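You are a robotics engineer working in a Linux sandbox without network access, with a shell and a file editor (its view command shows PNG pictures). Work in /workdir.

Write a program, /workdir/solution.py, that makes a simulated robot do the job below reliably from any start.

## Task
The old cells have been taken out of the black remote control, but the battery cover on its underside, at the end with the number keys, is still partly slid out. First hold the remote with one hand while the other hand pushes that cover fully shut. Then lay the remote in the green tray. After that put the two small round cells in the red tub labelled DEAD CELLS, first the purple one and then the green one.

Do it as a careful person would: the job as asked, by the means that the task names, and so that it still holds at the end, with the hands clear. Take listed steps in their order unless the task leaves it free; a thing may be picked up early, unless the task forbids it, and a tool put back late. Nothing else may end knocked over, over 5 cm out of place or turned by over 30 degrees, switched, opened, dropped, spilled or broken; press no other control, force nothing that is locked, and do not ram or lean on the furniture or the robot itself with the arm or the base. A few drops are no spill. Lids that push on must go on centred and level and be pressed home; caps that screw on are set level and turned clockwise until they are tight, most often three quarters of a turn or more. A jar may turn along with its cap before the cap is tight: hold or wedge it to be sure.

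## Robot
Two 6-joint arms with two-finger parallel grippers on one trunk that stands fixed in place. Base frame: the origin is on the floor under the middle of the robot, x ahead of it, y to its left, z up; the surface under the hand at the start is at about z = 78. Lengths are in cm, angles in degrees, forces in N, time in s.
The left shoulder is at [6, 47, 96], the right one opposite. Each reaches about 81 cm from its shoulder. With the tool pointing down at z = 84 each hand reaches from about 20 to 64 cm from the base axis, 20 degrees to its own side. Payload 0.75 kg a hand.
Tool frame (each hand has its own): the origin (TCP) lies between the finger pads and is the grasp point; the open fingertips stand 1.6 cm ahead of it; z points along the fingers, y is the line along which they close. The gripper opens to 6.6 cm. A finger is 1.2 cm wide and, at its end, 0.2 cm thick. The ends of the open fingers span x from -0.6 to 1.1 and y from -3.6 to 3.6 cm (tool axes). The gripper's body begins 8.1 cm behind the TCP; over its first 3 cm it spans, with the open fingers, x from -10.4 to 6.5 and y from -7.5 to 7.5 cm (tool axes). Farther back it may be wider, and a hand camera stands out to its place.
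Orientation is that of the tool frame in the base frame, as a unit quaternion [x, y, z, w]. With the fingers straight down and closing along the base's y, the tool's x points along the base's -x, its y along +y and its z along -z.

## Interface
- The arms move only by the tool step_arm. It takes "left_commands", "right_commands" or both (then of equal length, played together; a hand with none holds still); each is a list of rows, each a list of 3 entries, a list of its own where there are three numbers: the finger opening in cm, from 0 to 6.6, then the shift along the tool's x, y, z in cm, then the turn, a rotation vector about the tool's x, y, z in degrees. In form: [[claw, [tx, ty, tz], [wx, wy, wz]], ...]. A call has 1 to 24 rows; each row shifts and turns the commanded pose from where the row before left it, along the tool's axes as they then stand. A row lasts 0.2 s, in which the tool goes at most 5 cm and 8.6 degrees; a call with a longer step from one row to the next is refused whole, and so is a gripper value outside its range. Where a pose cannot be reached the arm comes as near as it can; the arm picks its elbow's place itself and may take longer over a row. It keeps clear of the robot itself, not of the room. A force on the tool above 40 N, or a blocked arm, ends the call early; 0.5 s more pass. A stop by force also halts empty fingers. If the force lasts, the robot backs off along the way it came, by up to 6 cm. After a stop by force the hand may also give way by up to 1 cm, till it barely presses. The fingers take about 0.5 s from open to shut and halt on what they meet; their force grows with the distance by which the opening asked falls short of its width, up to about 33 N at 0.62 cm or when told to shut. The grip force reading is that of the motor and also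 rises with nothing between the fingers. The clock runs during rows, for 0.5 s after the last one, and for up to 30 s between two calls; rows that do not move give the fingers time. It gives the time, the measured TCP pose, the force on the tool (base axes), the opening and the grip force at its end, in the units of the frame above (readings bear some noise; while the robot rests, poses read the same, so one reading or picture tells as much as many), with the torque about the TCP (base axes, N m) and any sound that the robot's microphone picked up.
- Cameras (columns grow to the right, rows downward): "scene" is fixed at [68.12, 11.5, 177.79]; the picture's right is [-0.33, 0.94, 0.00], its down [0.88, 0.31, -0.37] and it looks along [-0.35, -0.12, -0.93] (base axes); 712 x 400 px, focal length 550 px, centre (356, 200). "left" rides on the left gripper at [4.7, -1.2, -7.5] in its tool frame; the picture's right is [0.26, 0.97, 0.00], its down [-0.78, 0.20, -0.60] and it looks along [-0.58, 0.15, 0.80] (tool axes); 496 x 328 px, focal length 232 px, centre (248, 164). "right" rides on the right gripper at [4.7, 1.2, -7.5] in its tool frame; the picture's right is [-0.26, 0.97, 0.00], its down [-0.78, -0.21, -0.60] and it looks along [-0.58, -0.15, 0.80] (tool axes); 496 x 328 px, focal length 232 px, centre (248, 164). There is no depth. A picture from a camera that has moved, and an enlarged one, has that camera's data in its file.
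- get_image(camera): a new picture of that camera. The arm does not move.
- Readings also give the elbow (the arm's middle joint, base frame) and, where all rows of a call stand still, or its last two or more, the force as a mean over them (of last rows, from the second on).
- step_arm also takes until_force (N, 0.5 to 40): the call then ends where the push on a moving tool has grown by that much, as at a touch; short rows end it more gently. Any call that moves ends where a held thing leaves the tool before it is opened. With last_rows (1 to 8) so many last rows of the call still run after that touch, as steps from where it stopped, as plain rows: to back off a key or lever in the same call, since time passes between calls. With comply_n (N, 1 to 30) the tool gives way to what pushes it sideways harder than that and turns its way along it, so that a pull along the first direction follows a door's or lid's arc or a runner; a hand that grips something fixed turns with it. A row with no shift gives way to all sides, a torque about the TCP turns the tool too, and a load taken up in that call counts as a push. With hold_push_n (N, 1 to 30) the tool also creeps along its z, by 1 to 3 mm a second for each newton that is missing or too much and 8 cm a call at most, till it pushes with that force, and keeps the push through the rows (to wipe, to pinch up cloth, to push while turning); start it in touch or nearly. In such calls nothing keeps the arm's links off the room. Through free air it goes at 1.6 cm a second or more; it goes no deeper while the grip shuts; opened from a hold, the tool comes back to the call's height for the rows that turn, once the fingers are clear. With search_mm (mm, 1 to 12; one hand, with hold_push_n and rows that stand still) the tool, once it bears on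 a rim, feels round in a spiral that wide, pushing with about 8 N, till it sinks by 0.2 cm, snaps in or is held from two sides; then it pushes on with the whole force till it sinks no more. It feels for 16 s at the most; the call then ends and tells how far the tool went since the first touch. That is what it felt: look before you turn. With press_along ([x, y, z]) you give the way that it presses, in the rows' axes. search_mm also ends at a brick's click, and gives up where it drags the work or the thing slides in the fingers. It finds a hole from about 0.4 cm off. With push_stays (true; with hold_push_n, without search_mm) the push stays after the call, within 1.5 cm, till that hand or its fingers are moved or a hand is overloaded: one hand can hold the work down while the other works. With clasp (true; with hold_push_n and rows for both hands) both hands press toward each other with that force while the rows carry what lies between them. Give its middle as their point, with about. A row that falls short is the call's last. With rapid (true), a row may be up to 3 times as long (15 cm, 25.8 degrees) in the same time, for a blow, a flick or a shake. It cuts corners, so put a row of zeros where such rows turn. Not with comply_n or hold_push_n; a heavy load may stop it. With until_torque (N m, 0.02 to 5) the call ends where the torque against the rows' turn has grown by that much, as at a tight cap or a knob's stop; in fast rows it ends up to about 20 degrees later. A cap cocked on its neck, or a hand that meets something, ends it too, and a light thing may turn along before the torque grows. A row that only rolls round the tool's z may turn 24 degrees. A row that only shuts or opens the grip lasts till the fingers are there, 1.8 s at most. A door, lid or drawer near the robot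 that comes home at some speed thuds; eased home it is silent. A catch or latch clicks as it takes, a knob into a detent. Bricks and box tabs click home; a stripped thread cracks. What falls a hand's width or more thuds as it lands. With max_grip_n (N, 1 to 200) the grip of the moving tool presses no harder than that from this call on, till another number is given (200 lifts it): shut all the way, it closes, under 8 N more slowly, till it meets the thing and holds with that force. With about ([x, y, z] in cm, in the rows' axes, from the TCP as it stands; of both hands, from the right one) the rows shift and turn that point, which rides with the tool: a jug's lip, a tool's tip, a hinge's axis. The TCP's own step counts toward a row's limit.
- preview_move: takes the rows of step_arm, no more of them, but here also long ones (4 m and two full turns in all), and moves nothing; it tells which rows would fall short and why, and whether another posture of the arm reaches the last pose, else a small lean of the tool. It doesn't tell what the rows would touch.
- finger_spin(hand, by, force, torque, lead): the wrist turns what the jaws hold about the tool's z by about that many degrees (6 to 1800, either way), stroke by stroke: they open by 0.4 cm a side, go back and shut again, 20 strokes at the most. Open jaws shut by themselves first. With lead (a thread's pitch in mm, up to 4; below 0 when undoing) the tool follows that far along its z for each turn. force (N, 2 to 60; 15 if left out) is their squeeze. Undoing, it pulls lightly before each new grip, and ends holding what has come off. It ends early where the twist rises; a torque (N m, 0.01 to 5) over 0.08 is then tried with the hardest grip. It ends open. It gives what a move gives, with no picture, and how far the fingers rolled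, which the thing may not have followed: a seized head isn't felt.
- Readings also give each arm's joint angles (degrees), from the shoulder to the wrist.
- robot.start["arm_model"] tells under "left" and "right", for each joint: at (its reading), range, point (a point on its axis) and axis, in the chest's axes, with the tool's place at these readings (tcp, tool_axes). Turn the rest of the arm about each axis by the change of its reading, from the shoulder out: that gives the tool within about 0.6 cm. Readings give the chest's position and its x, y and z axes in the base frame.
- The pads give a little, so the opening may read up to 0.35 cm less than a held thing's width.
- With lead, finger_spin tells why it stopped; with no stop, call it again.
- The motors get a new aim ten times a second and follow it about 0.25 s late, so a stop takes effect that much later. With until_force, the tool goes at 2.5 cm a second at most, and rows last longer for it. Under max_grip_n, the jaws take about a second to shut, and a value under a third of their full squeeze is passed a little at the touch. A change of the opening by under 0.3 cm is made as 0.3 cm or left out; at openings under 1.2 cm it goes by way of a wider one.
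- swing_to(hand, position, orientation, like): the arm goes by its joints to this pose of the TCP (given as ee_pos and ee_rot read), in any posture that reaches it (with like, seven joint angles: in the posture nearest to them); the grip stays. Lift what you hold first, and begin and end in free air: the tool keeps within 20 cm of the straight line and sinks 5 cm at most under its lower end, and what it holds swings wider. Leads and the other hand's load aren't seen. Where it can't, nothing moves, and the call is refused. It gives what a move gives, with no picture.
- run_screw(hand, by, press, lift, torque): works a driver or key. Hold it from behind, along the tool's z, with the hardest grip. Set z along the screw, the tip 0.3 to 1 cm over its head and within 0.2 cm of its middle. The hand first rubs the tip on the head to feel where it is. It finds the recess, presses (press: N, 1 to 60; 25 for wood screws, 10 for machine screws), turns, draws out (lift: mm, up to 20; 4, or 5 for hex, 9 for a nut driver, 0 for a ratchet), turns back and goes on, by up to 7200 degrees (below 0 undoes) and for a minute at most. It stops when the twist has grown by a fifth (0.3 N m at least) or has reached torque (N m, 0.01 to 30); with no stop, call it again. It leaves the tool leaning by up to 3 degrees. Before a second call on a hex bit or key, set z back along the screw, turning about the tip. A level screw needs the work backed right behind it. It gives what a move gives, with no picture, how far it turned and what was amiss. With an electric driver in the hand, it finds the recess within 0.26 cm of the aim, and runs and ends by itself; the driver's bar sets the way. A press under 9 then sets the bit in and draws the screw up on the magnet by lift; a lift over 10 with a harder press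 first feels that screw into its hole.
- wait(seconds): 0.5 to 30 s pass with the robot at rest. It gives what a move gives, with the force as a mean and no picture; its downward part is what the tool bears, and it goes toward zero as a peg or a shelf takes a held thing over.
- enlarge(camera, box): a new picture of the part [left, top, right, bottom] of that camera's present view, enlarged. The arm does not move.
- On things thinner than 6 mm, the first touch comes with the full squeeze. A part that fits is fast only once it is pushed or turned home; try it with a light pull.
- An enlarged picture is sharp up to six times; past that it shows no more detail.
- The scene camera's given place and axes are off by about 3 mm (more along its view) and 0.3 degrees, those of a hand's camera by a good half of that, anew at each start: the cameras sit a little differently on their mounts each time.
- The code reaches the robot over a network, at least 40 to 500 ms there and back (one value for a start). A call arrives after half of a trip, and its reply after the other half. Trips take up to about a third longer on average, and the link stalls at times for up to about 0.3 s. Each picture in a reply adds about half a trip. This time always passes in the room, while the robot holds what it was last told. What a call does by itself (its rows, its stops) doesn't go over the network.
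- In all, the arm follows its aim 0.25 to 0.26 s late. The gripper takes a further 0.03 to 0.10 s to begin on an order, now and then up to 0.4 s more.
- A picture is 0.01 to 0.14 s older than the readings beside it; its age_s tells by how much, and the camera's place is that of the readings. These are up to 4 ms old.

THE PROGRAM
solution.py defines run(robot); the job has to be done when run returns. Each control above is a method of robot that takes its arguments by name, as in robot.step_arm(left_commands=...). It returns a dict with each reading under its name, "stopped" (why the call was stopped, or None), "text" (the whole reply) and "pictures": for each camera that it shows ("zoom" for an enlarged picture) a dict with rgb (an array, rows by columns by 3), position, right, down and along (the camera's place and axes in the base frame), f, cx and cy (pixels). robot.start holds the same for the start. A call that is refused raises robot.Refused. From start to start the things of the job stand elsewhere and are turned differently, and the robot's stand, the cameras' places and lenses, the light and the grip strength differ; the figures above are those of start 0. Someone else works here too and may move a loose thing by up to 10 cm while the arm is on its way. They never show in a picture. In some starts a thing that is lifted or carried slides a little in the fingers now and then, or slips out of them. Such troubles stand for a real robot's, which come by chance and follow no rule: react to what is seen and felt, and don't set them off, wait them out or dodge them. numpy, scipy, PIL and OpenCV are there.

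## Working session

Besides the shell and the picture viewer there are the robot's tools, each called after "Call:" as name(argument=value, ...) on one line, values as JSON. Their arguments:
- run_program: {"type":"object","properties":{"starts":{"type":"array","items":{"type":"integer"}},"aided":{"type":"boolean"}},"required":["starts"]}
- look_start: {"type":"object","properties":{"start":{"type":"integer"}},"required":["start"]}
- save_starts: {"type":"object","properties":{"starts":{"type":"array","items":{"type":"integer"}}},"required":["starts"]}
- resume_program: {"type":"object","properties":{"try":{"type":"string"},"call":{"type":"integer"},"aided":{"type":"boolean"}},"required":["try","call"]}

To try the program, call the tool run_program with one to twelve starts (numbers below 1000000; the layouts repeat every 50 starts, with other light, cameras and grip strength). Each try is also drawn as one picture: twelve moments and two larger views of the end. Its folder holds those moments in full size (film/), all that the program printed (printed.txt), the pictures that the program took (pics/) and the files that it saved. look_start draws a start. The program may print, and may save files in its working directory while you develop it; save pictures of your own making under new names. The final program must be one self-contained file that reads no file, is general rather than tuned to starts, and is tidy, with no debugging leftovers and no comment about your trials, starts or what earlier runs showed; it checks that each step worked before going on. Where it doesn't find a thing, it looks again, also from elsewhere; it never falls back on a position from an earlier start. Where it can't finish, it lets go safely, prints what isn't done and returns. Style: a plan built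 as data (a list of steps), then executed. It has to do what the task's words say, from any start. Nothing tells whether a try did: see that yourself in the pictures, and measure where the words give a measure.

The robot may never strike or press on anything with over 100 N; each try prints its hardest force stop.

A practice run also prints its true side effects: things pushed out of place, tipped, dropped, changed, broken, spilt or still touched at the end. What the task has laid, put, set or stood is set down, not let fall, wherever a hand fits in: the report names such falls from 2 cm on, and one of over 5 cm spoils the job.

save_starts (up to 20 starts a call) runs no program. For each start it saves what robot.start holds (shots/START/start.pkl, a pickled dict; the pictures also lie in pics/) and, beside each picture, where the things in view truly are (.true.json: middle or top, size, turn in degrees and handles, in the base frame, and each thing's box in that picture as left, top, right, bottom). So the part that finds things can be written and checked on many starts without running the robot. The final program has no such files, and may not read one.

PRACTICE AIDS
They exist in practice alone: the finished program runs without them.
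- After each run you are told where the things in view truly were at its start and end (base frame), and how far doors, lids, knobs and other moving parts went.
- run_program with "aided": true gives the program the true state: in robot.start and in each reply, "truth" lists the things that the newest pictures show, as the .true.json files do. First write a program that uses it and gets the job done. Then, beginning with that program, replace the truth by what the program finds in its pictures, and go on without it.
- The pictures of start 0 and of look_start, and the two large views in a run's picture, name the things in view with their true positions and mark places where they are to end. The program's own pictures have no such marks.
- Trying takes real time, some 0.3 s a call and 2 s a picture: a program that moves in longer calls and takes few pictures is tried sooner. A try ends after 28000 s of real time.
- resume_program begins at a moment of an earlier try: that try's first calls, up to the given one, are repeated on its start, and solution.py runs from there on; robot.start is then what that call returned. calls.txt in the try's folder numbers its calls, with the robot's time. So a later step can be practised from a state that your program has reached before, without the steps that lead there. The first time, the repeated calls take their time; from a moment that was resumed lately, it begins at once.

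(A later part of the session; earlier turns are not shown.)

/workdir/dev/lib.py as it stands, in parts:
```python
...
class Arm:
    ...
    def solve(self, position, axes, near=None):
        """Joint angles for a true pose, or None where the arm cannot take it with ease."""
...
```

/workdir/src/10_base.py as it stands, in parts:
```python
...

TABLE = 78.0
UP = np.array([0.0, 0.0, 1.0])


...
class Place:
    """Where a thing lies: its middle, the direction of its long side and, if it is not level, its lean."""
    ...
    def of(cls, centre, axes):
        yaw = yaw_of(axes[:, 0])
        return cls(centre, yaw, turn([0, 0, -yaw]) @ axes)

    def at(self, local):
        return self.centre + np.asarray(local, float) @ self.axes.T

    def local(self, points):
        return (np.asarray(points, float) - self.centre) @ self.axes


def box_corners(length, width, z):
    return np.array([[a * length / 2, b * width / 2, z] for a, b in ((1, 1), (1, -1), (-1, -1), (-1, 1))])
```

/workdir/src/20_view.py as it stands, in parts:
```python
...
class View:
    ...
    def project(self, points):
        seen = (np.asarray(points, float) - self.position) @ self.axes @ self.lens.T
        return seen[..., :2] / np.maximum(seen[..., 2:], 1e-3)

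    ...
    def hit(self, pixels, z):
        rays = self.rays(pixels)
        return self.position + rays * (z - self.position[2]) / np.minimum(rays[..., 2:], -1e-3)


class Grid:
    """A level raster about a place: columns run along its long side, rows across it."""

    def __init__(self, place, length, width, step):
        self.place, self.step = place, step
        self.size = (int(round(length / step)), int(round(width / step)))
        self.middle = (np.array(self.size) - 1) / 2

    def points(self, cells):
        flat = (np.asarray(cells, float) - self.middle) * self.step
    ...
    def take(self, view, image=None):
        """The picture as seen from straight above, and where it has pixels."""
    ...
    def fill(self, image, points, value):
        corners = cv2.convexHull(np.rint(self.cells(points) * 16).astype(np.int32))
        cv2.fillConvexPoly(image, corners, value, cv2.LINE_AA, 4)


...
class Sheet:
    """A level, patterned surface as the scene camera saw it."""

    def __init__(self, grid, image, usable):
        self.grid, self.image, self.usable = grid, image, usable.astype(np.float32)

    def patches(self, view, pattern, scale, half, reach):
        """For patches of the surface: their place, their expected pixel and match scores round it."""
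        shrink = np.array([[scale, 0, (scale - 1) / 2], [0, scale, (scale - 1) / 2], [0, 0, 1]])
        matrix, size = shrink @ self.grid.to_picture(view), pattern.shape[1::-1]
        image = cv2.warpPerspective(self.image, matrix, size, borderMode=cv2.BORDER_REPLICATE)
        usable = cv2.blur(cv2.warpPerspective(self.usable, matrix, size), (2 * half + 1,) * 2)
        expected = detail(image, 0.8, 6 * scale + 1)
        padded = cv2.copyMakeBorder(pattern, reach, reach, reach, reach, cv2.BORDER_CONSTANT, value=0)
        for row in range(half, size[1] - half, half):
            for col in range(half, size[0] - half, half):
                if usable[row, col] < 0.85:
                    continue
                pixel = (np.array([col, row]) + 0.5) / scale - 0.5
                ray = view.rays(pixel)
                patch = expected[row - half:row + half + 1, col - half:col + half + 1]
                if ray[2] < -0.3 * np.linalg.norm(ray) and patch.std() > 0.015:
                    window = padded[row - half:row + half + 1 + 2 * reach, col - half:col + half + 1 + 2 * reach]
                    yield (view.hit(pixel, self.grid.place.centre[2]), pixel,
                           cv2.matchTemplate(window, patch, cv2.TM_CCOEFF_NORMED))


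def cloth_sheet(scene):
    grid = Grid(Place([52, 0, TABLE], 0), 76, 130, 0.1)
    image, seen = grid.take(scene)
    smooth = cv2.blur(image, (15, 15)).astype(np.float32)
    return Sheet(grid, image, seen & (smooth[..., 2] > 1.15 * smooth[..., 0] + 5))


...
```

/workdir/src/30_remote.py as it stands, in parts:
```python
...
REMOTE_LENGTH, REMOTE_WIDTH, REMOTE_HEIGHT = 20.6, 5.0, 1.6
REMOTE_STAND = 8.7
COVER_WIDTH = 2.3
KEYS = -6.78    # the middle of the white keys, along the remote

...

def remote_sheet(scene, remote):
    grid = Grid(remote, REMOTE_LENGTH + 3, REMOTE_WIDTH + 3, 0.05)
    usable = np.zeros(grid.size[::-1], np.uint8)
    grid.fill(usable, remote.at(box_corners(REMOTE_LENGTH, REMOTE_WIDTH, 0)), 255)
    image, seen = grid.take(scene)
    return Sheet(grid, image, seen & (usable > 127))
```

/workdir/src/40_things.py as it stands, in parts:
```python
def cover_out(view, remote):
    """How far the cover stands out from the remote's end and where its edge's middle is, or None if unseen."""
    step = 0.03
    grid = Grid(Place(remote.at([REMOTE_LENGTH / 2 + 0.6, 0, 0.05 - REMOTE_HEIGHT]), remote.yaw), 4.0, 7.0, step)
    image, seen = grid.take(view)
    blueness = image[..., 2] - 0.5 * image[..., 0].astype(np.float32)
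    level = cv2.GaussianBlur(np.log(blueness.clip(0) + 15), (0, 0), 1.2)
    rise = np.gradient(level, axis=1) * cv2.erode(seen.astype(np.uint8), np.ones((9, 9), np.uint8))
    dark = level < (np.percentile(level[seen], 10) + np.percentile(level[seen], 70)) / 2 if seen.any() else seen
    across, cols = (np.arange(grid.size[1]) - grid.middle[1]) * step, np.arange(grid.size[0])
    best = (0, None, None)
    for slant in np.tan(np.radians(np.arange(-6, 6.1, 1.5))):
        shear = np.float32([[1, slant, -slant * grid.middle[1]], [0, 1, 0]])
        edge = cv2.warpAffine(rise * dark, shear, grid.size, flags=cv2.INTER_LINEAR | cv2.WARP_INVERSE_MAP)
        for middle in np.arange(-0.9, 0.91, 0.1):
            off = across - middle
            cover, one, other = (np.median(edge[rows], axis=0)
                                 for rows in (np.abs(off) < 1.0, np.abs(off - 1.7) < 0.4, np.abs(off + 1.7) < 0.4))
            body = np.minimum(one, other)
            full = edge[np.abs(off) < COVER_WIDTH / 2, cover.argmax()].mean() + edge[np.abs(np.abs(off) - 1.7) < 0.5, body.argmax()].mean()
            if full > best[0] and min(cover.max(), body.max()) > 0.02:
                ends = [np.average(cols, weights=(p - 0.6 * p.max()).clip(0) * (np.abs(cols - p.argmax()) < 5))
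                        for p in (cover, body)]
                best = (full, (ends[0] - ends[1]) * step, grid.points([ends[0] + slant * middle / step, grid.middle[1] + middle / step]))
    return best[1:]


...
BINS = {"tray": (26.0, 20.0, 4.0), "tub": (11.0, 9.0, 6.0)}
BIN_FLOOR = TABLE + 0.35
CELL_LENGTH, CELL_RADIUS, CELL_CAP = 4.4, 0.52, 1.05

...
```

```bash
cd /workdir && cat src/50_arm.py
```

```text
# ---------------------------------------------------------------- moving an arm

JOINTS = [0, 1, 3, 4, 5, 6]
PLAY = np.array([0.16, 1.18, 0.48, 0.22, 0.27, 0.2])    # by so many degrees friction keeps a joint behind its command
OPEN = 6.6


class Chain:
    """The kinematics of one arm."""

    def __init__(self, start, side):
        model, chest = start["arm_model"][side], np.array(start["chest position"], float)
        self.rest, self.limits = np.array(model["at"])[JOINTS], np.array(model["range"])[JOINTS]
        self.points = np.array(model["point"])[JOINTS] + chest
        self.axes = np.array(model["axis"])[JOINTS]
        self.axes /= np.linalg.norm(self.axes, axis=1, keepdims=True)
        self.tcp = np.array(model["tcp"]) + chest
        self.tool = Rotation.from_matrix(np.array(model["tool_axes"]).T).as_matrix()
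        self.shoulder = self.points[1]

    def forward(self, angles):
        """The TCP, the tool's axes and the Jacobian."""
        rotation, shift, axes, points = np.eye(3), np.zeros(3), [], []
        for axis, point, angle in zip(self.axes, self.points, angles - self.rest):
            axes.append(rotation @ axis)
            points.append(rotation @ point + shift)
            rotation = rotation @ turn(axis * angle)
            shift = points[-1] - rotation @ point
        tcp = rotation @ self.tcp + shift
        jacobian = np.vstack([np.radians(np.cross(axes, tcp - np.array(points))).T, np.array(axes).T])
        return tcp, rotation @ self.tool, jacobian

    def inverse(self, position, axes, angles):
        angles = np.array(angles, float)
        for _ in range(40):
            tcp, tool, jacobian = self.forward(angles)
            error = np.r_[position - tcp, turn_vector(axes @ tool.T)]
            if np.abs(error).max() < 2e-3:
                return angles
            step = np.linalg.solve(jacobian.T @ jacobian + 1e-5 * np.eye(6), jacobian.T @ error)
            angles += step * min(1, 15 / np.abs(step).max())
        return None


class Arm:
    """Moves a hand in true poses: it makes up for the joints' friction and for what the readings are off."""

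    def __init__(self, robot, side):
        self.robot, self.side = robot, side
        self.chain = Chain(robot.start, side)
        self.claw = OPEN
        self.lead = np.zeros(6)                             # commanded less measured joint angles
        self.offset = np.zeros(6)                           # true less measured joint angles
        self.shift, self.twist = np.zeros(3), np.eye(3)     # what the offsets leave unexplained
        self.note(robot.start)
        self.aim = self.angles

    def note(self, reply):
        self.reply = reply
        self.read_position = np.array(reply[self.side + "_ee_pos"], float)
        self.read_axes = Rotation.from_quat(reply[self.side + "_ee_rot"]).as_matrix()
        self.width = reply[self.side + "_width"]
        rough = np.array(reply[self.side + "_joint angles"], float)[JOINTS]
        fine = self.chain.inverse(self.read_position, self.read_axes, rough)
        self.angles = rough if fine is None else fine

    def follow(self, reply):
        """Takes readings from a call that did not command this arm."""
        command = self.angles + self.lead
        self.note(reply)
        self.lead = command - self.angles

    @property
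    def position(self):
        return self.chain.forward(self.angles + self.offset)[0] + self.shift

    @property
    def axes(self):
        return self.chain.forward(self.angles + self.offset)[1] @ self.twist

    def solve(self, position, axes, near=None):
        """Joint angles for a true pose, or None where the arm cannot take it with ease."""
        position, axes = position - self.shift, axes @ self.twist.T
        wrist = position - 20 * axes[:, 2] - self.chain.shoulder
        if np.linalg.norm(wrist) > 60:
            return None
        if near is None:
            sign = -self.chain.axes[0][2]
            near = np.array([-sign * yaw_of(wrist), 30, 70, 0, 65, sign * wrap(yaw_of(axes[:, 1]) - 90 - yaw_of(wrist))])
        angles = self.chain.inverse(position, axes, near + self.offset)
        if angles is None:
            return None
        angles, (low, high) = angles - self.offset, self.chain.limits.T
        return angles if (angles > low + 3).all() and (angles < high - 3).all() else None

    def reach(self, position, axes, near=None):
        angles = self.solve(position, axes, near)
        if angles is None:
            raise Trouble(f"the {self.side} hand cannot reach there")
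        return angles

    def shares(self, angles, pace):
        """How far along the way to these joint angles each row ends: about pace cm a row, easing in and out."""
        distance = np.linalg.norm(self.chain.forward(angles)[0] - self.read_position)
        count = int(np.ceil(1.4 * max(distance / pace, np.abs(angles - self.angles).max() / (2 * pace), 1)))
        return (1 - np.cos(np.linspace(0, np.pi, count + 1)[1:])) / 2

    def line(self, position, axes=None, pace=2.0, **options):
        """Moves straight to a pose."""
        start, start_axes, path = self.position, self.axes, [self.angles]
        axes = start_axes if axes is None else axes
        change = turn_vector(start_axes.T @ axes)
        for share in self.shares(self.reach(position, axes, self.angles), pace):
            path.append(self.reach(start + share * (position - start), start_axes @ turn(share * change), path[-1]))
        return self.play(path, **options)

    def swing(self, angles, pace=4.0, **options):
        """Moves by the joints."""
        path = [self.angles + share * (angles - self.angles) for share in self.shares(angles, pace)]
        return self.play([self.angles] + path, **options)

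    def play(self, path, claw=None, touch=False, rest=1, **options):
        """Runs along joint angles. With touch, the hand is expected to be held back by something."""
        self.claw = self.claw if claw is None else float(claw)
        lead, turning, commands = self.lead.copy(), path[0].copy(), [path[0] + self.lead]
        for angles in path[1:]:
            moving = np.abs(angles - turning) > 0.08
            lead = np.where(moving, np.sign(angles - turning) * PLAY, lead.clip(-PLAY, PLAY))
            turning = np.where(moving, angles, turning)
            commands.append(angles + lead)
        stopped = self.send(commands, rest, **options)
        self.aim, self.lead = path[-1], commands[-1] - self.angles
        if stopped:
            self.lead = np.zeros(6)
        elif not touch:
            moved = np.abs(self.angles - path[0]) > 0.3
            self.lead = np.where(moved, lead, self.lead.clip(-PLAY, PLAY))
        return stopped

    def press(self, position, axes):
        """Takes the command one step on toward a pose, whatever holds the hand back."""
        angles, command = self.reach(position, axes, self.angles), self.angles + self.lead
        aim = angles + np.sign(angles - self.aim) * PLAY
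        stopped = self.send([command, aim], 1)
        self.aim, self.lead = angles, (np.zeros(6) if stopped else aim - self.angles)
        return stopped

    def send(self, commands, rest, **options):
        """Sends commanded joint angles as rows. Returns why they were cut short, if they were."""
        rows, poses = [], [self.chain.forward(angles)[:2] for angles in commands]
        for (start, axes), (end, end_axes) in zip(poses, poses[1:]):
            change = turn_vector(axes.T @ end_axes)
            count = int(np.ceil(max(np.linalg.norm(end - start) / 4.8, np.linalg.norm(change) / 8.4, 1e-6)))
            for index in range(count):
                shift = (axes @ turn(change * index / count)).T @ (end - start) / count
                rows.append([self.claw, shift.tolist(), (change / count).tolist()])
        rows += [[self.claw, [0, 0, 0], [0, 0, 0]]] * rest
        for first in range(0, len(rows), 24):
            self.note(self.robot.step_arm(**{self.side + "_commands": rows[first:first + 24]}, **options))
            if self.reply["stopped"] or "out of reach" in self.reply["text"]:
                return self.reply["stopped"] or "out of reach"
        return None

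    def grip(self, claw, rest=4, **options):
        self.claw = float(claw)
        command = self.angles + self.lead
        stopped = self.send([command], rest, **options)
        self.lead = command - self.angles
        return stopped

    def look(self, sheets, least=10):
        """Takes a picture and learns the hand's true pose from it. Returns it with the patches that agreed."""
        view = View.of(self.robot.get_image(camera=self.side))
        guess = np.r_[self.position - self.read_position, turn_vector(self.axes @ self.read_axes.T)]
        fix, agreed = register(view, self.read_position, sheets, guess)
        if agreed.sum() < least or np.linalg.norm(fix[:3] - guess[:3]) > 4 or np.linalg.norm(fix[3:]) > 16:
            return view.moved(self.read_position, guess), agreed * 0
        weights, prior = np.array([2.5, 2.5, 2.5, 1, 1, 1]), np.diag([0.5, 0.5, 0.5, 0.25, 0.25, 0.25])
        jacobian = self.chain.forward(self.angles)[2] * weights[:, None]
        self.offset = np.linalg.solve(jacobian.T @ jacobian + prior ** 2, jacobian.T @ (weights * fix))
        tcp, tool, _ = self.chain.forward(self.angles + self.offset)
        self.shift, self.twist = self.read_position + fix[:3] - tcp, tool.T @ turn(fix[3:]) @ self.read_axes
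        return view.moved(self.read_position, fix), agreed
```

```bash
cd /workdir && cat src/60_job.py src/70_plan.py
```

```text
# ---------------------------------------------------------------- choosing a pose

FINGER_TIP = 1.6


def hand_points(claw):
    """Points on the outside of the fingers and of the gripper's body, in the tool's frame."""
    fingers = [[x * (0.6 + 0.27 * back), y * (claw / 2 + out * (0.2 + 0.365 * back)), FINGER_TIP - back]
               for back in np.arange(0, 7.1, 0.7) for x in (-1, 1) for y in (-1, 1) for out in (0, 1)]
    rail = [[x, y, -7.5] for x in (-2.5, 2.5) for y in np.linspace(-7.5, 7.5, 9)]
    mounts = [[x, y, z] for x, z in ((6.5, -7), (6.5, -11), (-6, -8), (-10.4, -8)) for y in (-3.5, 0, 3.5)]
    return np.array(fingers + rail + mounts)


def easiest(arm, choices):
    """Of choices (cost, position, axes, ...) the one that costs least once the arm's effort is counted in."""
    def stretch(choice):
        return 0.25 * max(0, np.linalg.norm(choice[1] - 20 * choice[2][:, 2] - arm.chain.shoulder) - 56) ** 2

    best, least = None, np.inf
    for choice in sorted(choices, key=lambda choice: choice[0] + stretch(choice)):
        cost, position, axes = choice[:3]
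        if cost + stretch(choice) >= least:
            break
        angles = arm.solve(position, axes)
        if angles is not None and arm.solve(position - 8 * axes[:, 2], axes, angles) is not None:
            cost += stretch(choice) + 0.002 * abs(angles[5] - arm.angles[5]) + 0.1 * max(0, 25 - abs(angles[4]))
            best, least = (choice, cost) if cost < least else (best, least)
    if best is None:
        raise Trouble(f"it is out of the {arm.side} hand's reach")
    return best[1:]


class Relief:
    """How high the things on the table may stand."""

    def __init__(self, job, cell):
        self.grid = Grid(Place([52, 0, TABLE], 0), 76, 130, 0.2)
        image, seen = self.grid.take(job.scene)
        level = np.log(cv2.GaussianBlur(image.astype(np.float32), (0, 0), 1.5) + 20)
        blueness = level[..., 2] - level[..., 0]
        things = np.uint8(seen & ((blueness < np.percentile(blueness[seen], 85) - 0.45)
                                  | (level[..., 2] < np.percentile(level[..., 2][seen], 85) - 1.2)))
        things = cv2.morphologyEx(things, cv2.MORPH_OPEN, np.ones((5, 5), np.uint8))
        self.grid.fill(things, cell.at(box_corners(CELL_LENGTH + 2.5, 3.5, 0)), 0)
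        stand = np.zeros_like(things)
        self.grid.fill(stand, job.stand.at(box_corners(REMOTE_LENGTH + 6, 16, 0)), 1)
        self.heights = things * np.float32(np.where(stand, REMOTE_STAND, 2.0))
        for name, place in job.bins.items():
            area = np.zeros_like(things)
            self.grid.fill(area, place.at(box_corners(*BINS[name][:2], 0)), 1)
            self.heights = np.maximum(self.heights, area * np.float32(BINS[name][2]))
        self.heights = cv2.dilate(self.heights, np.ones((7, 7), np.uint8))

    def under(self, points):
        col, row = np.rint(self.grid.cells(points)).astype(int).clip(0, np.array(self.grid.size) - 1).T
        return TABLE + self.heights[row, col]


def cell_grasps(cell, relief):
    """Ways to take a cell, by its sides or by its ends: (cost, position, axes, opening)."""
    ways = [(2.8 + abs(turned) / 16, turned, 0.0015 * turned ** 2) for turned in np.arange(-30, 31, 5)]
    ways += [(6.0, 90 + turned, 2.5 + 0.02 * turned ** 2) for turned in (-6, -3, 0, 3, 6)]
    for claw, turned, cost in ways:
        hand = hand_points(claw)
        for yaw in cell.yaw + turned + np.array([0, 180]):
            for pitch in range(0, 46, 5):
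                for roll in range(-15, 16, 5):
                    axes = tool_axes(yaw, pitch, roll)
                    position = cell_pinch(cell, axes, claw)
                    points = position + hand @ axes.T
                    height = relief.under(points)
                    overlap = np.where(height > TABLE, height + 0.5 - points[:, 2], 0).clip(0).max()
                    sideways = roll if claw < 5 else 2 * roll
                    yield cost + 0.0004 * pitch ** 2 + 0.006 * sideways ** 2 + 2 * overlap + 0.5 * overlap ** 2, position, axes, claw


def cell_pinch(cell, axes, claw):
    """Where the TCP is when the pads lie beside the cell and the lowest fingertip is on the table."""
    tips = hand_points(claw)[:8] @ axes.T
    position = cell.centre - (FINGER_TIP - 0.45) * axes[:, 2]
    return position + axes[:, 2] * (TABLE - position[2] - tips[:, 2].min()) / axes[2, 2]


def tub_drops(tub, claw, held, side):
    """Ways to set a cell on the tub's floor: (cost, position, axes). held: its two ends in the tool's frame."""
    hand, inside = hand_points(claw), np.array(BINS["tub"][:2]) / 2 - 0.4
    for yaw in tub.yaw + np.array([90, -90]):
        for pitch in range(0, 31, 5):
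            for roll in range(-10, 11, 5):
                axes = tool_axes(yaw, pitch, roll)
                points, ends = hand @ axes.T, held @ axes.T
                points = np.vstack([points, ends - CELL_RADIUS * UP])
                height = BIN_FLOOR + (0.2 if claw < 3 else 1.0) - points[:, 2].min()
                fall = height + ends[:, 2].mean() - BIN_FLOOR - CELL_RADIUS
                points = points[points[:, 2] + height < tub.centre[2] + 0.6]
                for along in np.arange(-1.5, 1.6, 0.5):
                    for across in np.arange(-2.5, 2.6, 0.5):
                        position = np.r_[tub.at([along, across, 0])[:2], height]
                        room = (inside - np.abs(tub.local(position + points)[:, :2])).min()
                        aside = tub.local(position + ends.mean(0))[0] - 1.2 * side
                        yield fall + 4 * max(0, 1.1 - room) ** 2 + 0.5 * aside ** 2 + 0.003 * roll ** 2, position, axes


# ---------------------------------------------------------------- the robot and what it knows

PARK = np.array([80, -15, 100, 0, 95, 0.0])
CRUISE = TABLE + 16
BIN_AREAS = {"tray": ((44, 28), 28), "tub": ((42, -30), 27)}


class Job:
    def __init__(self, robot):
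        self.robot = robot
        self.left, self.right = Arm(robot, "left"), Arm(robot, "right")
        self.scene = self.cloth = self.remote = self.remote_top = self.stand = self.held_ends = None
        self.bins, self.taken_at = {}, {}

    def photo(self):
        whole = View.of(self.robot.get_image(camera="scene"))
        high, wide = whole.rgb.shape[:2]
        boxes = [[int(0.32 * i * wide), int(0.32 * j * high), int((0.32 * i + 0.36) * wide), int((0.32 * j + 0.36) * high)]
                 for i in range(3) for j in range(3)]
        return stitch(whole, [View.of(self.robot.enlarge(camera="scene", box=box)) for box in boxes])

    def survey(self):
        """Takes both hands out of the way and looks at the whole table."""
        for arm in (self.right, self.left):
            self.park(arm)
        self.scene = self.photo()
        self.cloth = cloth_sheet(self.scene)
        for name, (near, reach) in BIN_AREAS.items():
            place = find_bin([self.scene], name, near, reach)
            if place is not None:
                self.bins[name] = place

    def rise(self, arm):
        """Draws the hand back along its fingers and lifts it above everything."""
        if arm.position[2] < CRUISE - 2:
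            arm.line(arm.position - min(8, CRUISE - arm.position[2]) * arm.axes[:, 2])
        if arm.position[2] < CRUISE - 2:
            arm.line(np.r_[arm.position[:2], CRUISE], pace=3)

    def park(self, arm):
        if np.abs(arm.angles - PARK).max() > 5:
            self.rise(arm)
            arm.swing(PARK)

    def approach(self, arm, position, axes, claw):
        """Comes from above to a pose."""
        self.rise(arm)
        above = arm.solve(np.r_[position[:2], max(position[2], CRUISE)], axes)
        if above is None:
            above = arm.reach(position - (CRUISE - position[2]) / -axes[2, 2] * axes[:, 2], axes)
        arm.swing(above, claw=claw)

    def let_go(self, arm):
        """Sets what a hand still holds back where it was taken, and opens it."""
        taken = self.taken_at.pop(arm.side, None)
        if taken is not None and arm.width > 0.4:
            position, axes = taken
            if np.linalg.norm(arm.position - position) > 2.5:
                self.approach(arm, position - 4 * axes[:, 2], axes, arm.claw)
                arm.line(position - 4 * axes[:, 2], axes)
            arm.line(position, axes, pace=1, touch=True)
            arm.grip(min(OPEN, arm.width + 1.8))


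# ---------------------------------------------------------------- the remote

def locate_remote(job):
    found = [find_remote(job.scene, z + REMOTE_HEIGHT) for z in (TABLE + REMOTE_STAND, BIN_FLOOR)]
    score, place = max(found, key=lambda match: match[0])
    if score < 0.52:
        raise Trouble("the remote is not to be seen")
    job.remote, job.remote_top = place, remote_sheet(job.scene, place)
    job.stand = job.stand or place


def hold_remote(job):
    left = job.left
    if "left" in job.taken_at:
        return
    locate_remote(job)
    remote = job.remote
    position, axes = easiest(left, [(0.003 * (pitch - 25) ** 2 + 0.01 * roll ** 2, remote.at([-0.4, 0, 0.25]), tool_axes(remote.yaw, pitch, roll))
                                    for pitch in range(10, 36, 5) for roll in (-4, 0, 4)])
    job.approach(left, position - 10 * axes[:, 2], axes, OPEN)
    left.look([job.cloth, job.remote_top])
    for back in (6, 3, 0):
        left.line(position - back * axes[:, 2], axes)
        if left.look([job.cloth, job.remote_top])[1][1] < 8:
            raise Trouble("the remote is not where it was seen")
    left.grip(0, rest=6)
    job.taken_at["left"] = left.position, left.axes
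    if abs(left.width - REMOTE_WIDTH) > 0.5:
        raise Trouble("the left hand did not get the remote")


def push_cover(job):
    left, right, remote = job.left, job.right, job.remote
    axes, inward = tool_axes(remote.yaw, -28), -heading(remote.yaw)
    tip, level = axes @ [0.8, 0, 0.8], remote.centre[2] + 0.05 - REMOTE_HEIGHT
    edge, out = remote.at([REMOTE_LENGTH / 2 + 2, 0, 0.05 - REMOTE_HEIGHT]), 2.0
    job.approach(right, edge - tip - 4 * inward + 9 * UP, axes, 0)
    right.look([job.cloth])
    for gap, above in ((2, 3), (1.5, 0)):
        right.line(edge - tip - gap * inward + above * UP, axes)
        seen = cover_out(right.look([job.cloth])[0], remote)
        if seen[1] is not None:
            out, edge = seen
    for attempt in range(3):
        clicked = False
        for depth in np.arange(0, out + 3 + attempt, 0.5):
            stopped = right.press(edge - tip + depth * inward, axes)
            if stopped or clicked:
                break
            clicked = right.reply.get("heard") == "click"
        right.line(right.position - 2 * inward + 0.5 * UP, axes)
        left.follow(right.reply)
        if abs(left.width - REMOTE_WIDTH) > 0.5:
            raise Trouble("the remote slipped out of the left hand")
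        out, edge = cover_out(right.look([job.cloth])[0], remote)
        if out is None:
            raise Trouble("the cover is not to be seen")
        if out < (0.2 if clicked else 0.08):
            return
        right.line(edge - tip - 1.0 * inward, axes)
    raise Trouble("the cover did not shut")


def clear_right_hand(job):
    job.park(job.right)


def hand_on_remote(job, pose):
    """The left hand's pose as if the remote still lay where it was seen, from the hand's picture."""
    left, (position, axes) = job.left, pose
    view, carry = View.of(job.robot.get_image(camera="left")), axes @ left.read_axes.T
    view = View(view.rgb, position + carry @ (view.position - left.read_position), carry @ view.axes, view.lens)
    fix, agreed = register(view, position, [job.remote_top], np.zeros(6))
    return (position + fix[:3], turn(fix[3:]) @ axes) if agreed[0] >= 12 else pose


def lay_remote(job):
    left, remote = job.left, job.remote

    def move(position, axes, **options):
        stopped = left.line(position, axes, **options)
        if stopped or abs(left.width - REMOTE_WIDTH) > 0.5:
            raise Trouble(stopped or "the remote slipped out of the left hand")

    def in_tray(pose):
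        tray = job.bins["tray"]
        goal = Place(np.r_[tray.centre[:2], BIN_FLOOR + REMOTE_HEIGHT], remote.yaw + wrap(tray.yaw - remote.yaw, 180))
        return goal.at(remote.local(pose[0])), turn([0, 0, goal.yaw - remote.yaw]) @ pose[1]

    if "tray" not in job.bins:
        raise Trouble("the tray is not to be seen")
    grasp = hand_on_remote(job, job.taken_at["left"])
    height = max(left.position[2], TABLE + BINS["tray"][2] + REMOTE_HEIGHT) + 2
    move(np.r_[left.position[:2], height], grasp[1], pace=1)
    for _ in range(4):
        position, axes = in_tray(grasp)
        move(np.r_[position[:2], height], axes, pace=1.5)
        grasp, before = hand_on_remote(job, grasp), job.bins["tray"]
        job.bins["tray"] = find_bin([View.of(job.robot.get_image(camera="scene"))], "tray", before.centre, 14) or before
        if np.linalg.norm(job.bins["tray"].centre - before.centre) < 1:
            break
    position, axes = in_tray(grasp)
    move(position + 4.5 * UP, axes, pace=1.5)
    left.look([job.cloth])
    position, axes = in_tray(hand_on_remote(job, grasp))
    move(position + 1.2 * UP, axes, pace=1)
    move(position - 0.1 * UP, axes, pace=0.5, touch=True)
    left.grip(OPEN)
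    del job.taken_at["left"]


def check_remote(job):
    job.survey()
    locate_remote(job)
    corners = job.bins["tray"].local(job.remote.at(box_corners(REMOTE_LENGTH, REMOTE_WIDTH, 0)))
    if corners[0, 2] > 0 or (np.abs(corners[:, :2]) > np.array(BINS["tray"][:2]) / 2).any():
        raise Trouble("the remote does not lie in the tray")


# ---------------------------------------------------------------- the cells

def pick_cell(job, colour):
    right = job.right
    cells = find_cells(job.scene, colour, (52, -22), 30)
    if not cells:
        raise Trouble(f"the {colour} cell is not to be seen")
    cell = cells[0]
    _, axes, claw = easiest(right, cell_grasps(cell, Relief(job, cell)))
    job.approach(right, cell_pinch(cell, axes, claw) - 8 * axes[:, 2], axes, claw)
    right.look([job.cloth])
    for back in (8, 4.5, 2):
        right.line(cell_pinch(cell, axes, claw) - back * axes[:, 2], axes)
        seen = find_cells(right.look([job.cloth])[0], colour, cell.centre, 5)
        if not seen or np.linalg.norm(seen[0].centre - cell.centre) > 1.5 or abs(wrap(seen[0].yaw - cell.yaw, 180)) > 12:
            raise Trouble(f"the {colour} cell is not where it was seen")
        cell = Place(seen[0].centre, cell.yaw)
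    right.line(cell_pinch(cell, axes, claw) - 0.1 * UP, axes, pace=0.7, touch=True)
    right.grip(0, rest=5)
    job.taken_at["right"] = right.position, right.axes
    job.held_ends = (cell.at([[CELL_LENGTH / 2, 0, 0], [-CELL_LENGTH / 2, 0, 0]]) - right.position) @ right.axes
    if not (0.6 < right.width < 1.3 or abs(right.width - CELL_LENGTH) < 0.5):
        raise Trouble(f"the right hand did not get the {colour} cell")


def put_cell(job, colour):
    right, width = job.right, job.right.width

    def move(position, axes, **options):
        stopped = right.line(position, axes, **options)
        if stopped or right.width < min(0.6, width - 0.4):
            raise Trouble(stopped or f"the {colour} cell slipped out of the right hand")

    if "tub" not in job.bins:
        raise Trouble("the tub is not to be seen")
    move(right.position - 8 * right.axes[:, 2], None, pace=1.5)
    height = TABLE + BINS["tub"][2] + 5.5
    move(np.r_[right.position[:2], height], None)
    for _ in range(4):
        before = job.bins["tub"]
        position, axes = easiest(right, tub_drops(before, width + 0.8, job.held_ends, 1 if colour == "purple" else -1))
        right.swing(right.reach(np.r_[position[:2], height], axes), pace=3)
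        right.look([job.cloth])
        move(np.r_[position[:2], height], axes)
        views = [right.look([job.cloth])[0], View.of(job.robot.get_image(camera="scene"))]
        tub = find_bin(views, "tub", before.centre, 14)
        if tub is None:
            raise Trouble("the tub is not where it was seen")
        job.bins["tub"] = tub = Place(tub.centre, before.yaw + wrap(tub.yaw - before.yaw, 180))
        if np.linalg.norm(tub.centre - before.centre) < 1 and abs(tub.yaw - before.yaw) < 8:
            break
    position, axes = tub.at(before.local(position)), turn([0, 0, tub.yaw - before.yaw]) @ axes
    move(np.r_[position[:2], height - 2], axes)
    move(position + 1.5 * UP, axes, pace=1.5)
    move(position, axes, pace=0.7, touch=True)
    right.grip(right.width + 0.9)
    del job.taken_at["right"]
    right.line(right.position + 9 * UP, pace=1.5)


def check_cell(job, colour):
    tub, view = job.bins["tub"], job.right.look([job.cloth])[0]
    job.survey()
    for view in (view, job.scene):
        for cell in find_cells(view, colour, tub.centre, 8, BIN_FLOOR):
            if (np.abs(tub.local(cell.centre)[:2]) < np.array(BINS["tub"][:2]) / 2).all():
                return
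    if find_cells(job.scene, colour, (52, -22), 30):
        raise Trouble(f"the {colour} cell is not in the tub")


# ---------------------------------------------------------------- the plan

TRIES = 4
PLAN = [
    ("shut the battery cover", [(hold_remote,), (push_cover,), (clear_right_hand,)]),
    ("lay the remote in the green tray", [(hold_remote,), (lay_remote,), (check_remote,)]),
    ("put the purple cell in the tub", [(pick_cell, "purple"), (put_cell, "purple"), (check_cell, "purple")]),
    ("put the green cell in the tub", [(pick_cell, "green"), (put_cell, "green"), (check_cell, "green")]),
]


def start_afresh(job):
    job.park(job.right) if "right" not in job.taken_at else None
    for arm in (job.right, job.left):
        job.let_go(arm)
    job.survey()


def run(robot):
    job = Job(robot)
    job.survey()
    for index, (name, actions) in enumerate(PLAN):
        for _ in range(TRIES):
            try:
                for action, *arguments in actions:
                    action(job, *arguments)
                break
            except (Trouble, robot.Refused) as trouble:
                print(f"While trying to {name}: {trouble}")
                start_afresh(job)
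        else:
            print("Not done: " + "; ".join(name for name, _ in PLAN[index:]))
            return
    print("All done.")
```

```bash
cd /workdir && cat dev/spy.py tools/build.sh tools/data.py; cat /tmp/j.py
```

```text
import pickle, traceback, time, sys
np.set_printoptions(precision=2, suppress=True, linewidth=220)
class Spy:
    def __init__(s,robot): s.r=robot; s.start=robot.start; s.log=[]; s.Refused=robot.Refused; s.notes=[]
    def __getattr__(s,n):
        def f(**kw):
            r=getattr(s.r,n)(**kw)
            rr=dict(r); 
            if 'pictures' in rr: rr['pictures']={k:{**v,'rgb':cv2.imencode('.png',np.ascontiguousarray(v['rgb']))[1]} for k,v in r['pictures'].items()}
            s.log.append((n,kw,rr))
            if n=='step_arm':
                side='left' if 'left_commands' in kw else 'right'
                say('step',side[0],len(kw[side+'_commands']),'t',r['t'],r[side+'_ee_pos'],'w',r[side+'_width'],'F',r[side+'_contact_force'],r['stopped'] or '',r.get('heard',''),'REACH' if 'out of reach' in r['text'] else '')
            tr=r.get('truth')
            if tr:
                for t in tr:
                    if t['name'] in ('remote control','ready tray','dead cell tub','triple-a cell','remote battery cover'):
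                        v=(t['name'],str(t.get('now')) if 'cover' in t['name'] else str((t.get('centre',t.get('top')),t.get('yaw'),t.get('tilt'))))
                        if v not in SEEN: SEEN.add(v); say('   TRUTH',*v)
            return r
        return f
SEEN=set(); LOG=open('log.txt','w'); SPY=[None]
def say(*a): print('[%d]'%len(SPY[0].log),*a,file=LOG,flush=True)
def fmt(x):
    if isinstance(x,Place): return 'P(%s %.1f)'%(x.centre,x.yaw)
    if isinstance(x,View): return 'view'
    if isinstance(x,np.ndarray) and x.shape==(3,3): return 'ax(z=%s yaw %.0f)'%(x[:,2],yaw_of(x[:,1])-90)
    if isinstance(x,(list,tuple)): return '('+', '.join(fmt(y) for y in x)+')'
    if isinstance(x,(float,np.floating)): return '%.2f'%x
    return str(x)
def traced(f,name):
    def g(*a,**k):
        t=time.process_time(); r=f(*a,**k); say(name,*[x for x in a if isinstance(x,str)],'->',fmt(r),'(%.1fs)'%(time.process_time()-t)); return r
    return g
for _n in ('find_remote','cover_out','find_bin','find_cells','easiest','hand_on_remote'):
    if _n in globals(): globals()[_n]=traced(globals()[_n],_n)
_look=Arm.look
def look(self,*a,**k):
    r=_look(self,*a,**k); say('look',self.side[0],r[1],'pos',self.position,'fix',self.position-self.read_position,'off',self.offset); SPY[0].notes.append((len(SPY[0].log),self.side,r[0].position,r[0].axes,self.position,self.axes)); return r
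Arm.look=look
_print=print
def print(*a,**k):
    if 'file' not in k: say('PRINT',*a)
    _print(*a,**k)
_run=run
def run(robot):
    SPY[0]=robot=Spy(robot)
    try: _run(robot)
    except Exception: _print(traceback.format_exc()[-900:]); say(traceback.format_exc())
    pickle.dump((robot.log,robot.notes,{k:v for k,v in robot.start.items() if k!='pictures'}),open('log.pkl','wb'))
#!/bin/bash
cd /workdir
cat $(ls src/*.py | sort) > dev/lib.py
if [ "$1" = final ]; then cp dev/lib.py solution.py; elif [ -n "$1" ]; then cat dev/lib.py "$@" > solution.py; fi
import sys,pickle,json,numpy as np
sys.path.insert(0,'dev'); sys.path.insert(0,'tools')
np.set_printoptions(precision=2, suppress=True, linewidth=200)
def start(s):
    d=pickle.load(open(f'shots/{s}/start.pkl','rb')); T={}; cells={}
    for c in ['scene','left','right']:
        for t in json.load(open(f'shots/{s}/pics/000_{c}.true.json'))['things']:
            if 'triple' in t['name']: cells[tuple(t['centre'])]=t
            else: T[t['name']]=t
    cs=sorted(cells.values(),key=lambda t:t['centre'][0]); T['green'],T['purple']=cs[0],cs[-1]
    return d,T
def load(run):
    import cv2,glob
    log,notes,st=pickle.load(open(glob.glob(f'runs/{run}*/log.pkl')[0],'rb'))
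    for n,kw,r in log:
        for v in r.get('pictures',{}).values(): v['rgb']=cv2.imdecode(v['rgb'],1)
    return log,notes,st
def photo(log,end):
    from lib import View,stitch
    return stitch(View.of(log[end-10][2]),[View.of(log[i][2]) for i in range(end-9,end)])
def noted(log,notes,call):
    from lib import View
    n=[n for n in notes if n[0]==call][0]; v=View.of(log[call-1][2]); return View(v.rgb,n[2],n[3],v.lens)
import sys,re,time; sys.path.insert(0,'tools')
from data import *
from lib import *
for run in ['008_start0','009_start1','010_start8','010_start14','010_start17','010_start5','010_start37']:
    log,notes,st=load(run); txt=open(f'runs/{run}/log.txt').read()
    m=re.search(r'find_remote -> \(\S+ P\(\[\s*(\S+)\s+(\S+)\s+\S+\s*\] ([-\d.]+)',txt); rem=Place([float(m[1]),float(m[2]),88.3],float(m[3]))
    lk=Likeness(photo(log,12),rem); e=int(re.findall(r'\[(\d+)\] find_remote',txt)[2]); t=time.time()
    p=lk.find(photo(log,e)); T={t['name']:t for t in log[e-10][2]['truth']}['remote control']; T0={t['name']:t for t in log[2][2]['truth']}['remote control']
    print(run,'%.1fs'%(time.time()-t),None if p is None else (p.centre-T['centre']-rem.centre+T0['centre'],round(p.yaw+90-T['yaw'],1),'raw',lk.raw[0].centre-p.centre,np.degrees(lk.raw[0].axes[2,:2]),lk.raw[1:]))
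    print('    cover',[np.round(cover_out(noted(log,notes,int(c)),rem)[0],2) for c in re.findall(r'\[(\d+)\] cover_out',txt)], 'hand',[(None if q is None else (q.centre-rem.centre,lk.raw[1])) for q in [lk.find(noted(log,notes,n[0])) for n in notes[:2]]])
```

```bash
cd /workdir && python - <<'EOF'
import re
p='src/30_remote.py'; s=open(p).read()
s=s[:s.index('def remote_sheet')]+'''def features(view):
    points, marks = cv2.SIFT_create(contrastThreshold=0.02).detectAndCompute(cv2.cvtColor(view.rgb, cv2.COLOR_RGB2GRAY), None)
    return np.array([point.pt for point in points]).reshape(-1, 2), marks


class Likeness:
    """The remote's top as it was first seen, to know it again wherever it lies."""

    def __init__(self, view, remote):
        grid = self.grid(remote)
        inside = np.zeros(grid.size[::-1], np.uint8)
        grid.fill(inside, remote.at(box_corners(REMOTE_LENGTH, REMOTE_WIDTH, 0)), 255)
        self.image, seen = grid.take(view)
        self.usable = seen & (inside > 127)
        pixels, marks = features(view)
        spots = remote.local(view.hit(pixels, remote.centre[2])) * [1, 1, 0]
        on_top = (np.abs(spots[:, :2]) < [REMOTE_LENGTH / 2 - 0.2, REMOTE_WIDTH / 2 - 0.2]).all(1)
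        self.spots, self.marks = spots[on_top], marks[on_top]

    @staticmethod
    def grid(remote):
        return Grid(remote, REMOTE_LENGTH + 3, REMOTE_WIDTH + 3, 0.05)

    def sheet(self, remote):
        return Sheet(self.grid(remote), self.image, self.usable)

    def find(self, view):
        """The remote's place, or None."""
        pixels, marks = features(view)
        if min(len(pixels), len(self.spots)) < 12:
            return None
        pairs = np.array([(a.queryIdx, a.trainIdx) for a, b in cv2.BFMatcher().knnMatch(self.marks, marks, k=2)
                          if a.distance < 0.85 * b.distance], int).reshape(-1, 2)
        spots, pixels = self.spots[pairs[:, 0]], pixels[pairs[:, 1]]
        agree = cv2.findHomography(spots[:, :2], pixels, cv2.RANSAC, 1.5)[1] if len(pairs) >= 12 else None
        if agree is None or agree.sum() < 12:
            return None
        spots, pixels = spots[agree[:, 0] > 0], pixels[agree[:, 0] > 0]
        _, turns, shifts, errors = cv2.solvePnPGeneric(spots, pixels, view.lens, None, flags=cv2.SOLVEPNP_IPPE)
        fits = [cv2.solvePnPRefineLM(spots, pixels, view.lens, None, a.copy(), b.copy()) for a, b in zip(turns, shifts)]
        places = [Place.of(view.position + view.axes @ b[:, 0], view.axes @ cv2.Rodrigues(a)[0]) for a, b in fits]
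        misfit = lambda place: float(np.sqrt(((view.project(place.at(spots)) - pixels) ** 2).sum(1).mean()))
        free = min(places, key=misfit)
        level = []
        for z in REMOTE_RESTS:
            fit = least_squares(lambda v: (view.project(Place([v[0], v[1], z], v[2]).at(spots)) - pixels).ravel(),
                                [*free.centre[:2], free.yaw]).x
            level.append(Place([fit[0], fit[1], z], fit[2]))
        self.raw = free, len(spots), misfit(free), [round(misfit(place), 2) for place in level]
        return min(level, key=misfit)
'''
s=s.replace("REMOTE_STAND = 8.7\n","REMOTE_STAND = 8.7\nREMOTE_RESTS = np.array([TABLE + REMOTE_STAND, BIN_FLOOR, TABLE]) + REMOTE_HEIGHT\n")
open(p,'w').write(s)
p='src/40_things.py'; s=open(p).read()
s=s.replace("BIN_FLOOR = TABLE + 0.35\n","").replace("image[..., 2] - 0.5 * image","image[..., 2] - 0.8 * image")
open(p,'w').write(s)
p='src/10_base.py'; s=open(p).read()
s=s.replace("TABLE = 78.0\n","TABLE = 78.0\nBIN_FLOOR = TABLE + 0.35\n")
open(p,'w').write(s)
p='src/20_view.py'; s=open(p).read()
old=s[s.index("                pixel = (np.array([col, row]) + 0.5)"):s.index("def cloth_sheet")]
new='''                pixel = (np.array([col, row]) + 0.5) / scale - 0.5
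                cell = np.linalg.solve(matrix, [col, row, 1])
                point = self.grid.points(cell[:2] / cell[2])
                ray = (point - view.position) @ self.grid.place.axes
                patch = expected[row - half:row + half + 1, col - half:col + half + 1]
                if cell[2] > 0 and ray[2] < -0.3 * np.linalg.norm(ray) and patch.std() > 0.015:
                    window = padded[row - half:row + half + 1 + 2 * reach, col - half:col + half + 1 + 2 * reach]
                    yield point, pixel, cv2.matchTemplate(window, patch, cv2.TM_CCOEFF_NORMED)


'''
s=s.replace(old,new).replace('"""A level, patterned surface','"""A flat, patterned surface').replace('"""A level raster about','"""A flat raster about')
open(p,'w').write(s)
EOF
tools/build.sh && python /tmp/j.py
```

```text
008_start0 1.0s (array([-0.22,  0.02, -0.05]), 0.5, 'raw', array([ 0.07, -0.07,  0.28]), array([-0.42,  0.13]), (40, 0.3576816763180597, [7.21, 0.49, 0.72]))
    cover [np.float64(1.97), np.float64(2.04), np.float64(-0.01)] hand [None, (array([ 5.85, -5.5 , -8.7 ]), 13)]
009_start1 1.2s (array([-0.02,  0.06, -0.05]), 0.1, 'raw', array([ 0.49, -0.83,  1.76]), array([2.11, 0.76]), (28, 0.4502934515761756, [5.53, 0.49, 0.51]))
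    cover [np.float64(1.88), np.float64(1.96), np.float64(0.0)] hand [None, None]
010_start8 0.9s (array([ 0.1 , -0.18, -0.05]), 0.0, 'raw', array([ 0.  , -0.  ,  0.01]), array([0.42, 1.12]), (55, 0.37935811644567113, [7.3, 0.4, 0.42]))
    cover [np.float64(1.87), np.float64(1.89), np.float64(0.0)] hand [None, None]
010_start14 0.9s (array([ 0.12,  0.16, -0.05]), -0.3, 'raw', array([ 0.2 , -0.14,  0.62]), array([ 0.83, -0.8 ]), (35, 0.5054145636988243, [7.67, 0.57, 0.75]))
    cover [np.float64(1.8), np.float64(1.97), np.float64(0.0)] hand [(array([ 0.01, -0.02,  0.  ]), 13), (array([ 0.33, -6.35, -8.7 ]), 13)]
010_start17 0.9s (array([ 0.1 ,  0.27, -0.05]), -0.8, 'raw', array([-0.21,  0.45, -0.85]), array([-0.92,  0.5 ]), (18, 0.5792262557278359, [4.37, 0.59, 0.61]))
    cover [np.float64(1.92), np.float64(2.09), np.float64(0.02)] hand [None, None]
010_start5 0.8s (array([-0.05,  0.1 , -0.05]), -0.3, 'raw', array([ 0.12, -0.14,  0.46]), array([ 0.32, -0.16]), (35, 0.3841299723761166, [6.09, 0.44, 0.59]))
    cover [np.float64(1.45), np.float64(1.41), np.float64(-0.01)] hand [None, None]
010_start37 0.9s (array([-0.02,  0.25, -0.05]), 0.1, 'raw', array([ 0.03,  0.22, -0.47]), array([-0.46, -1.5 ]), (17, 0.5203503428151091, [4.15, 0.53, 0.53]))
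    cover [np.float64(1.94), np.float64(2.03), np.float64(0.01)] hand [None, None]
```

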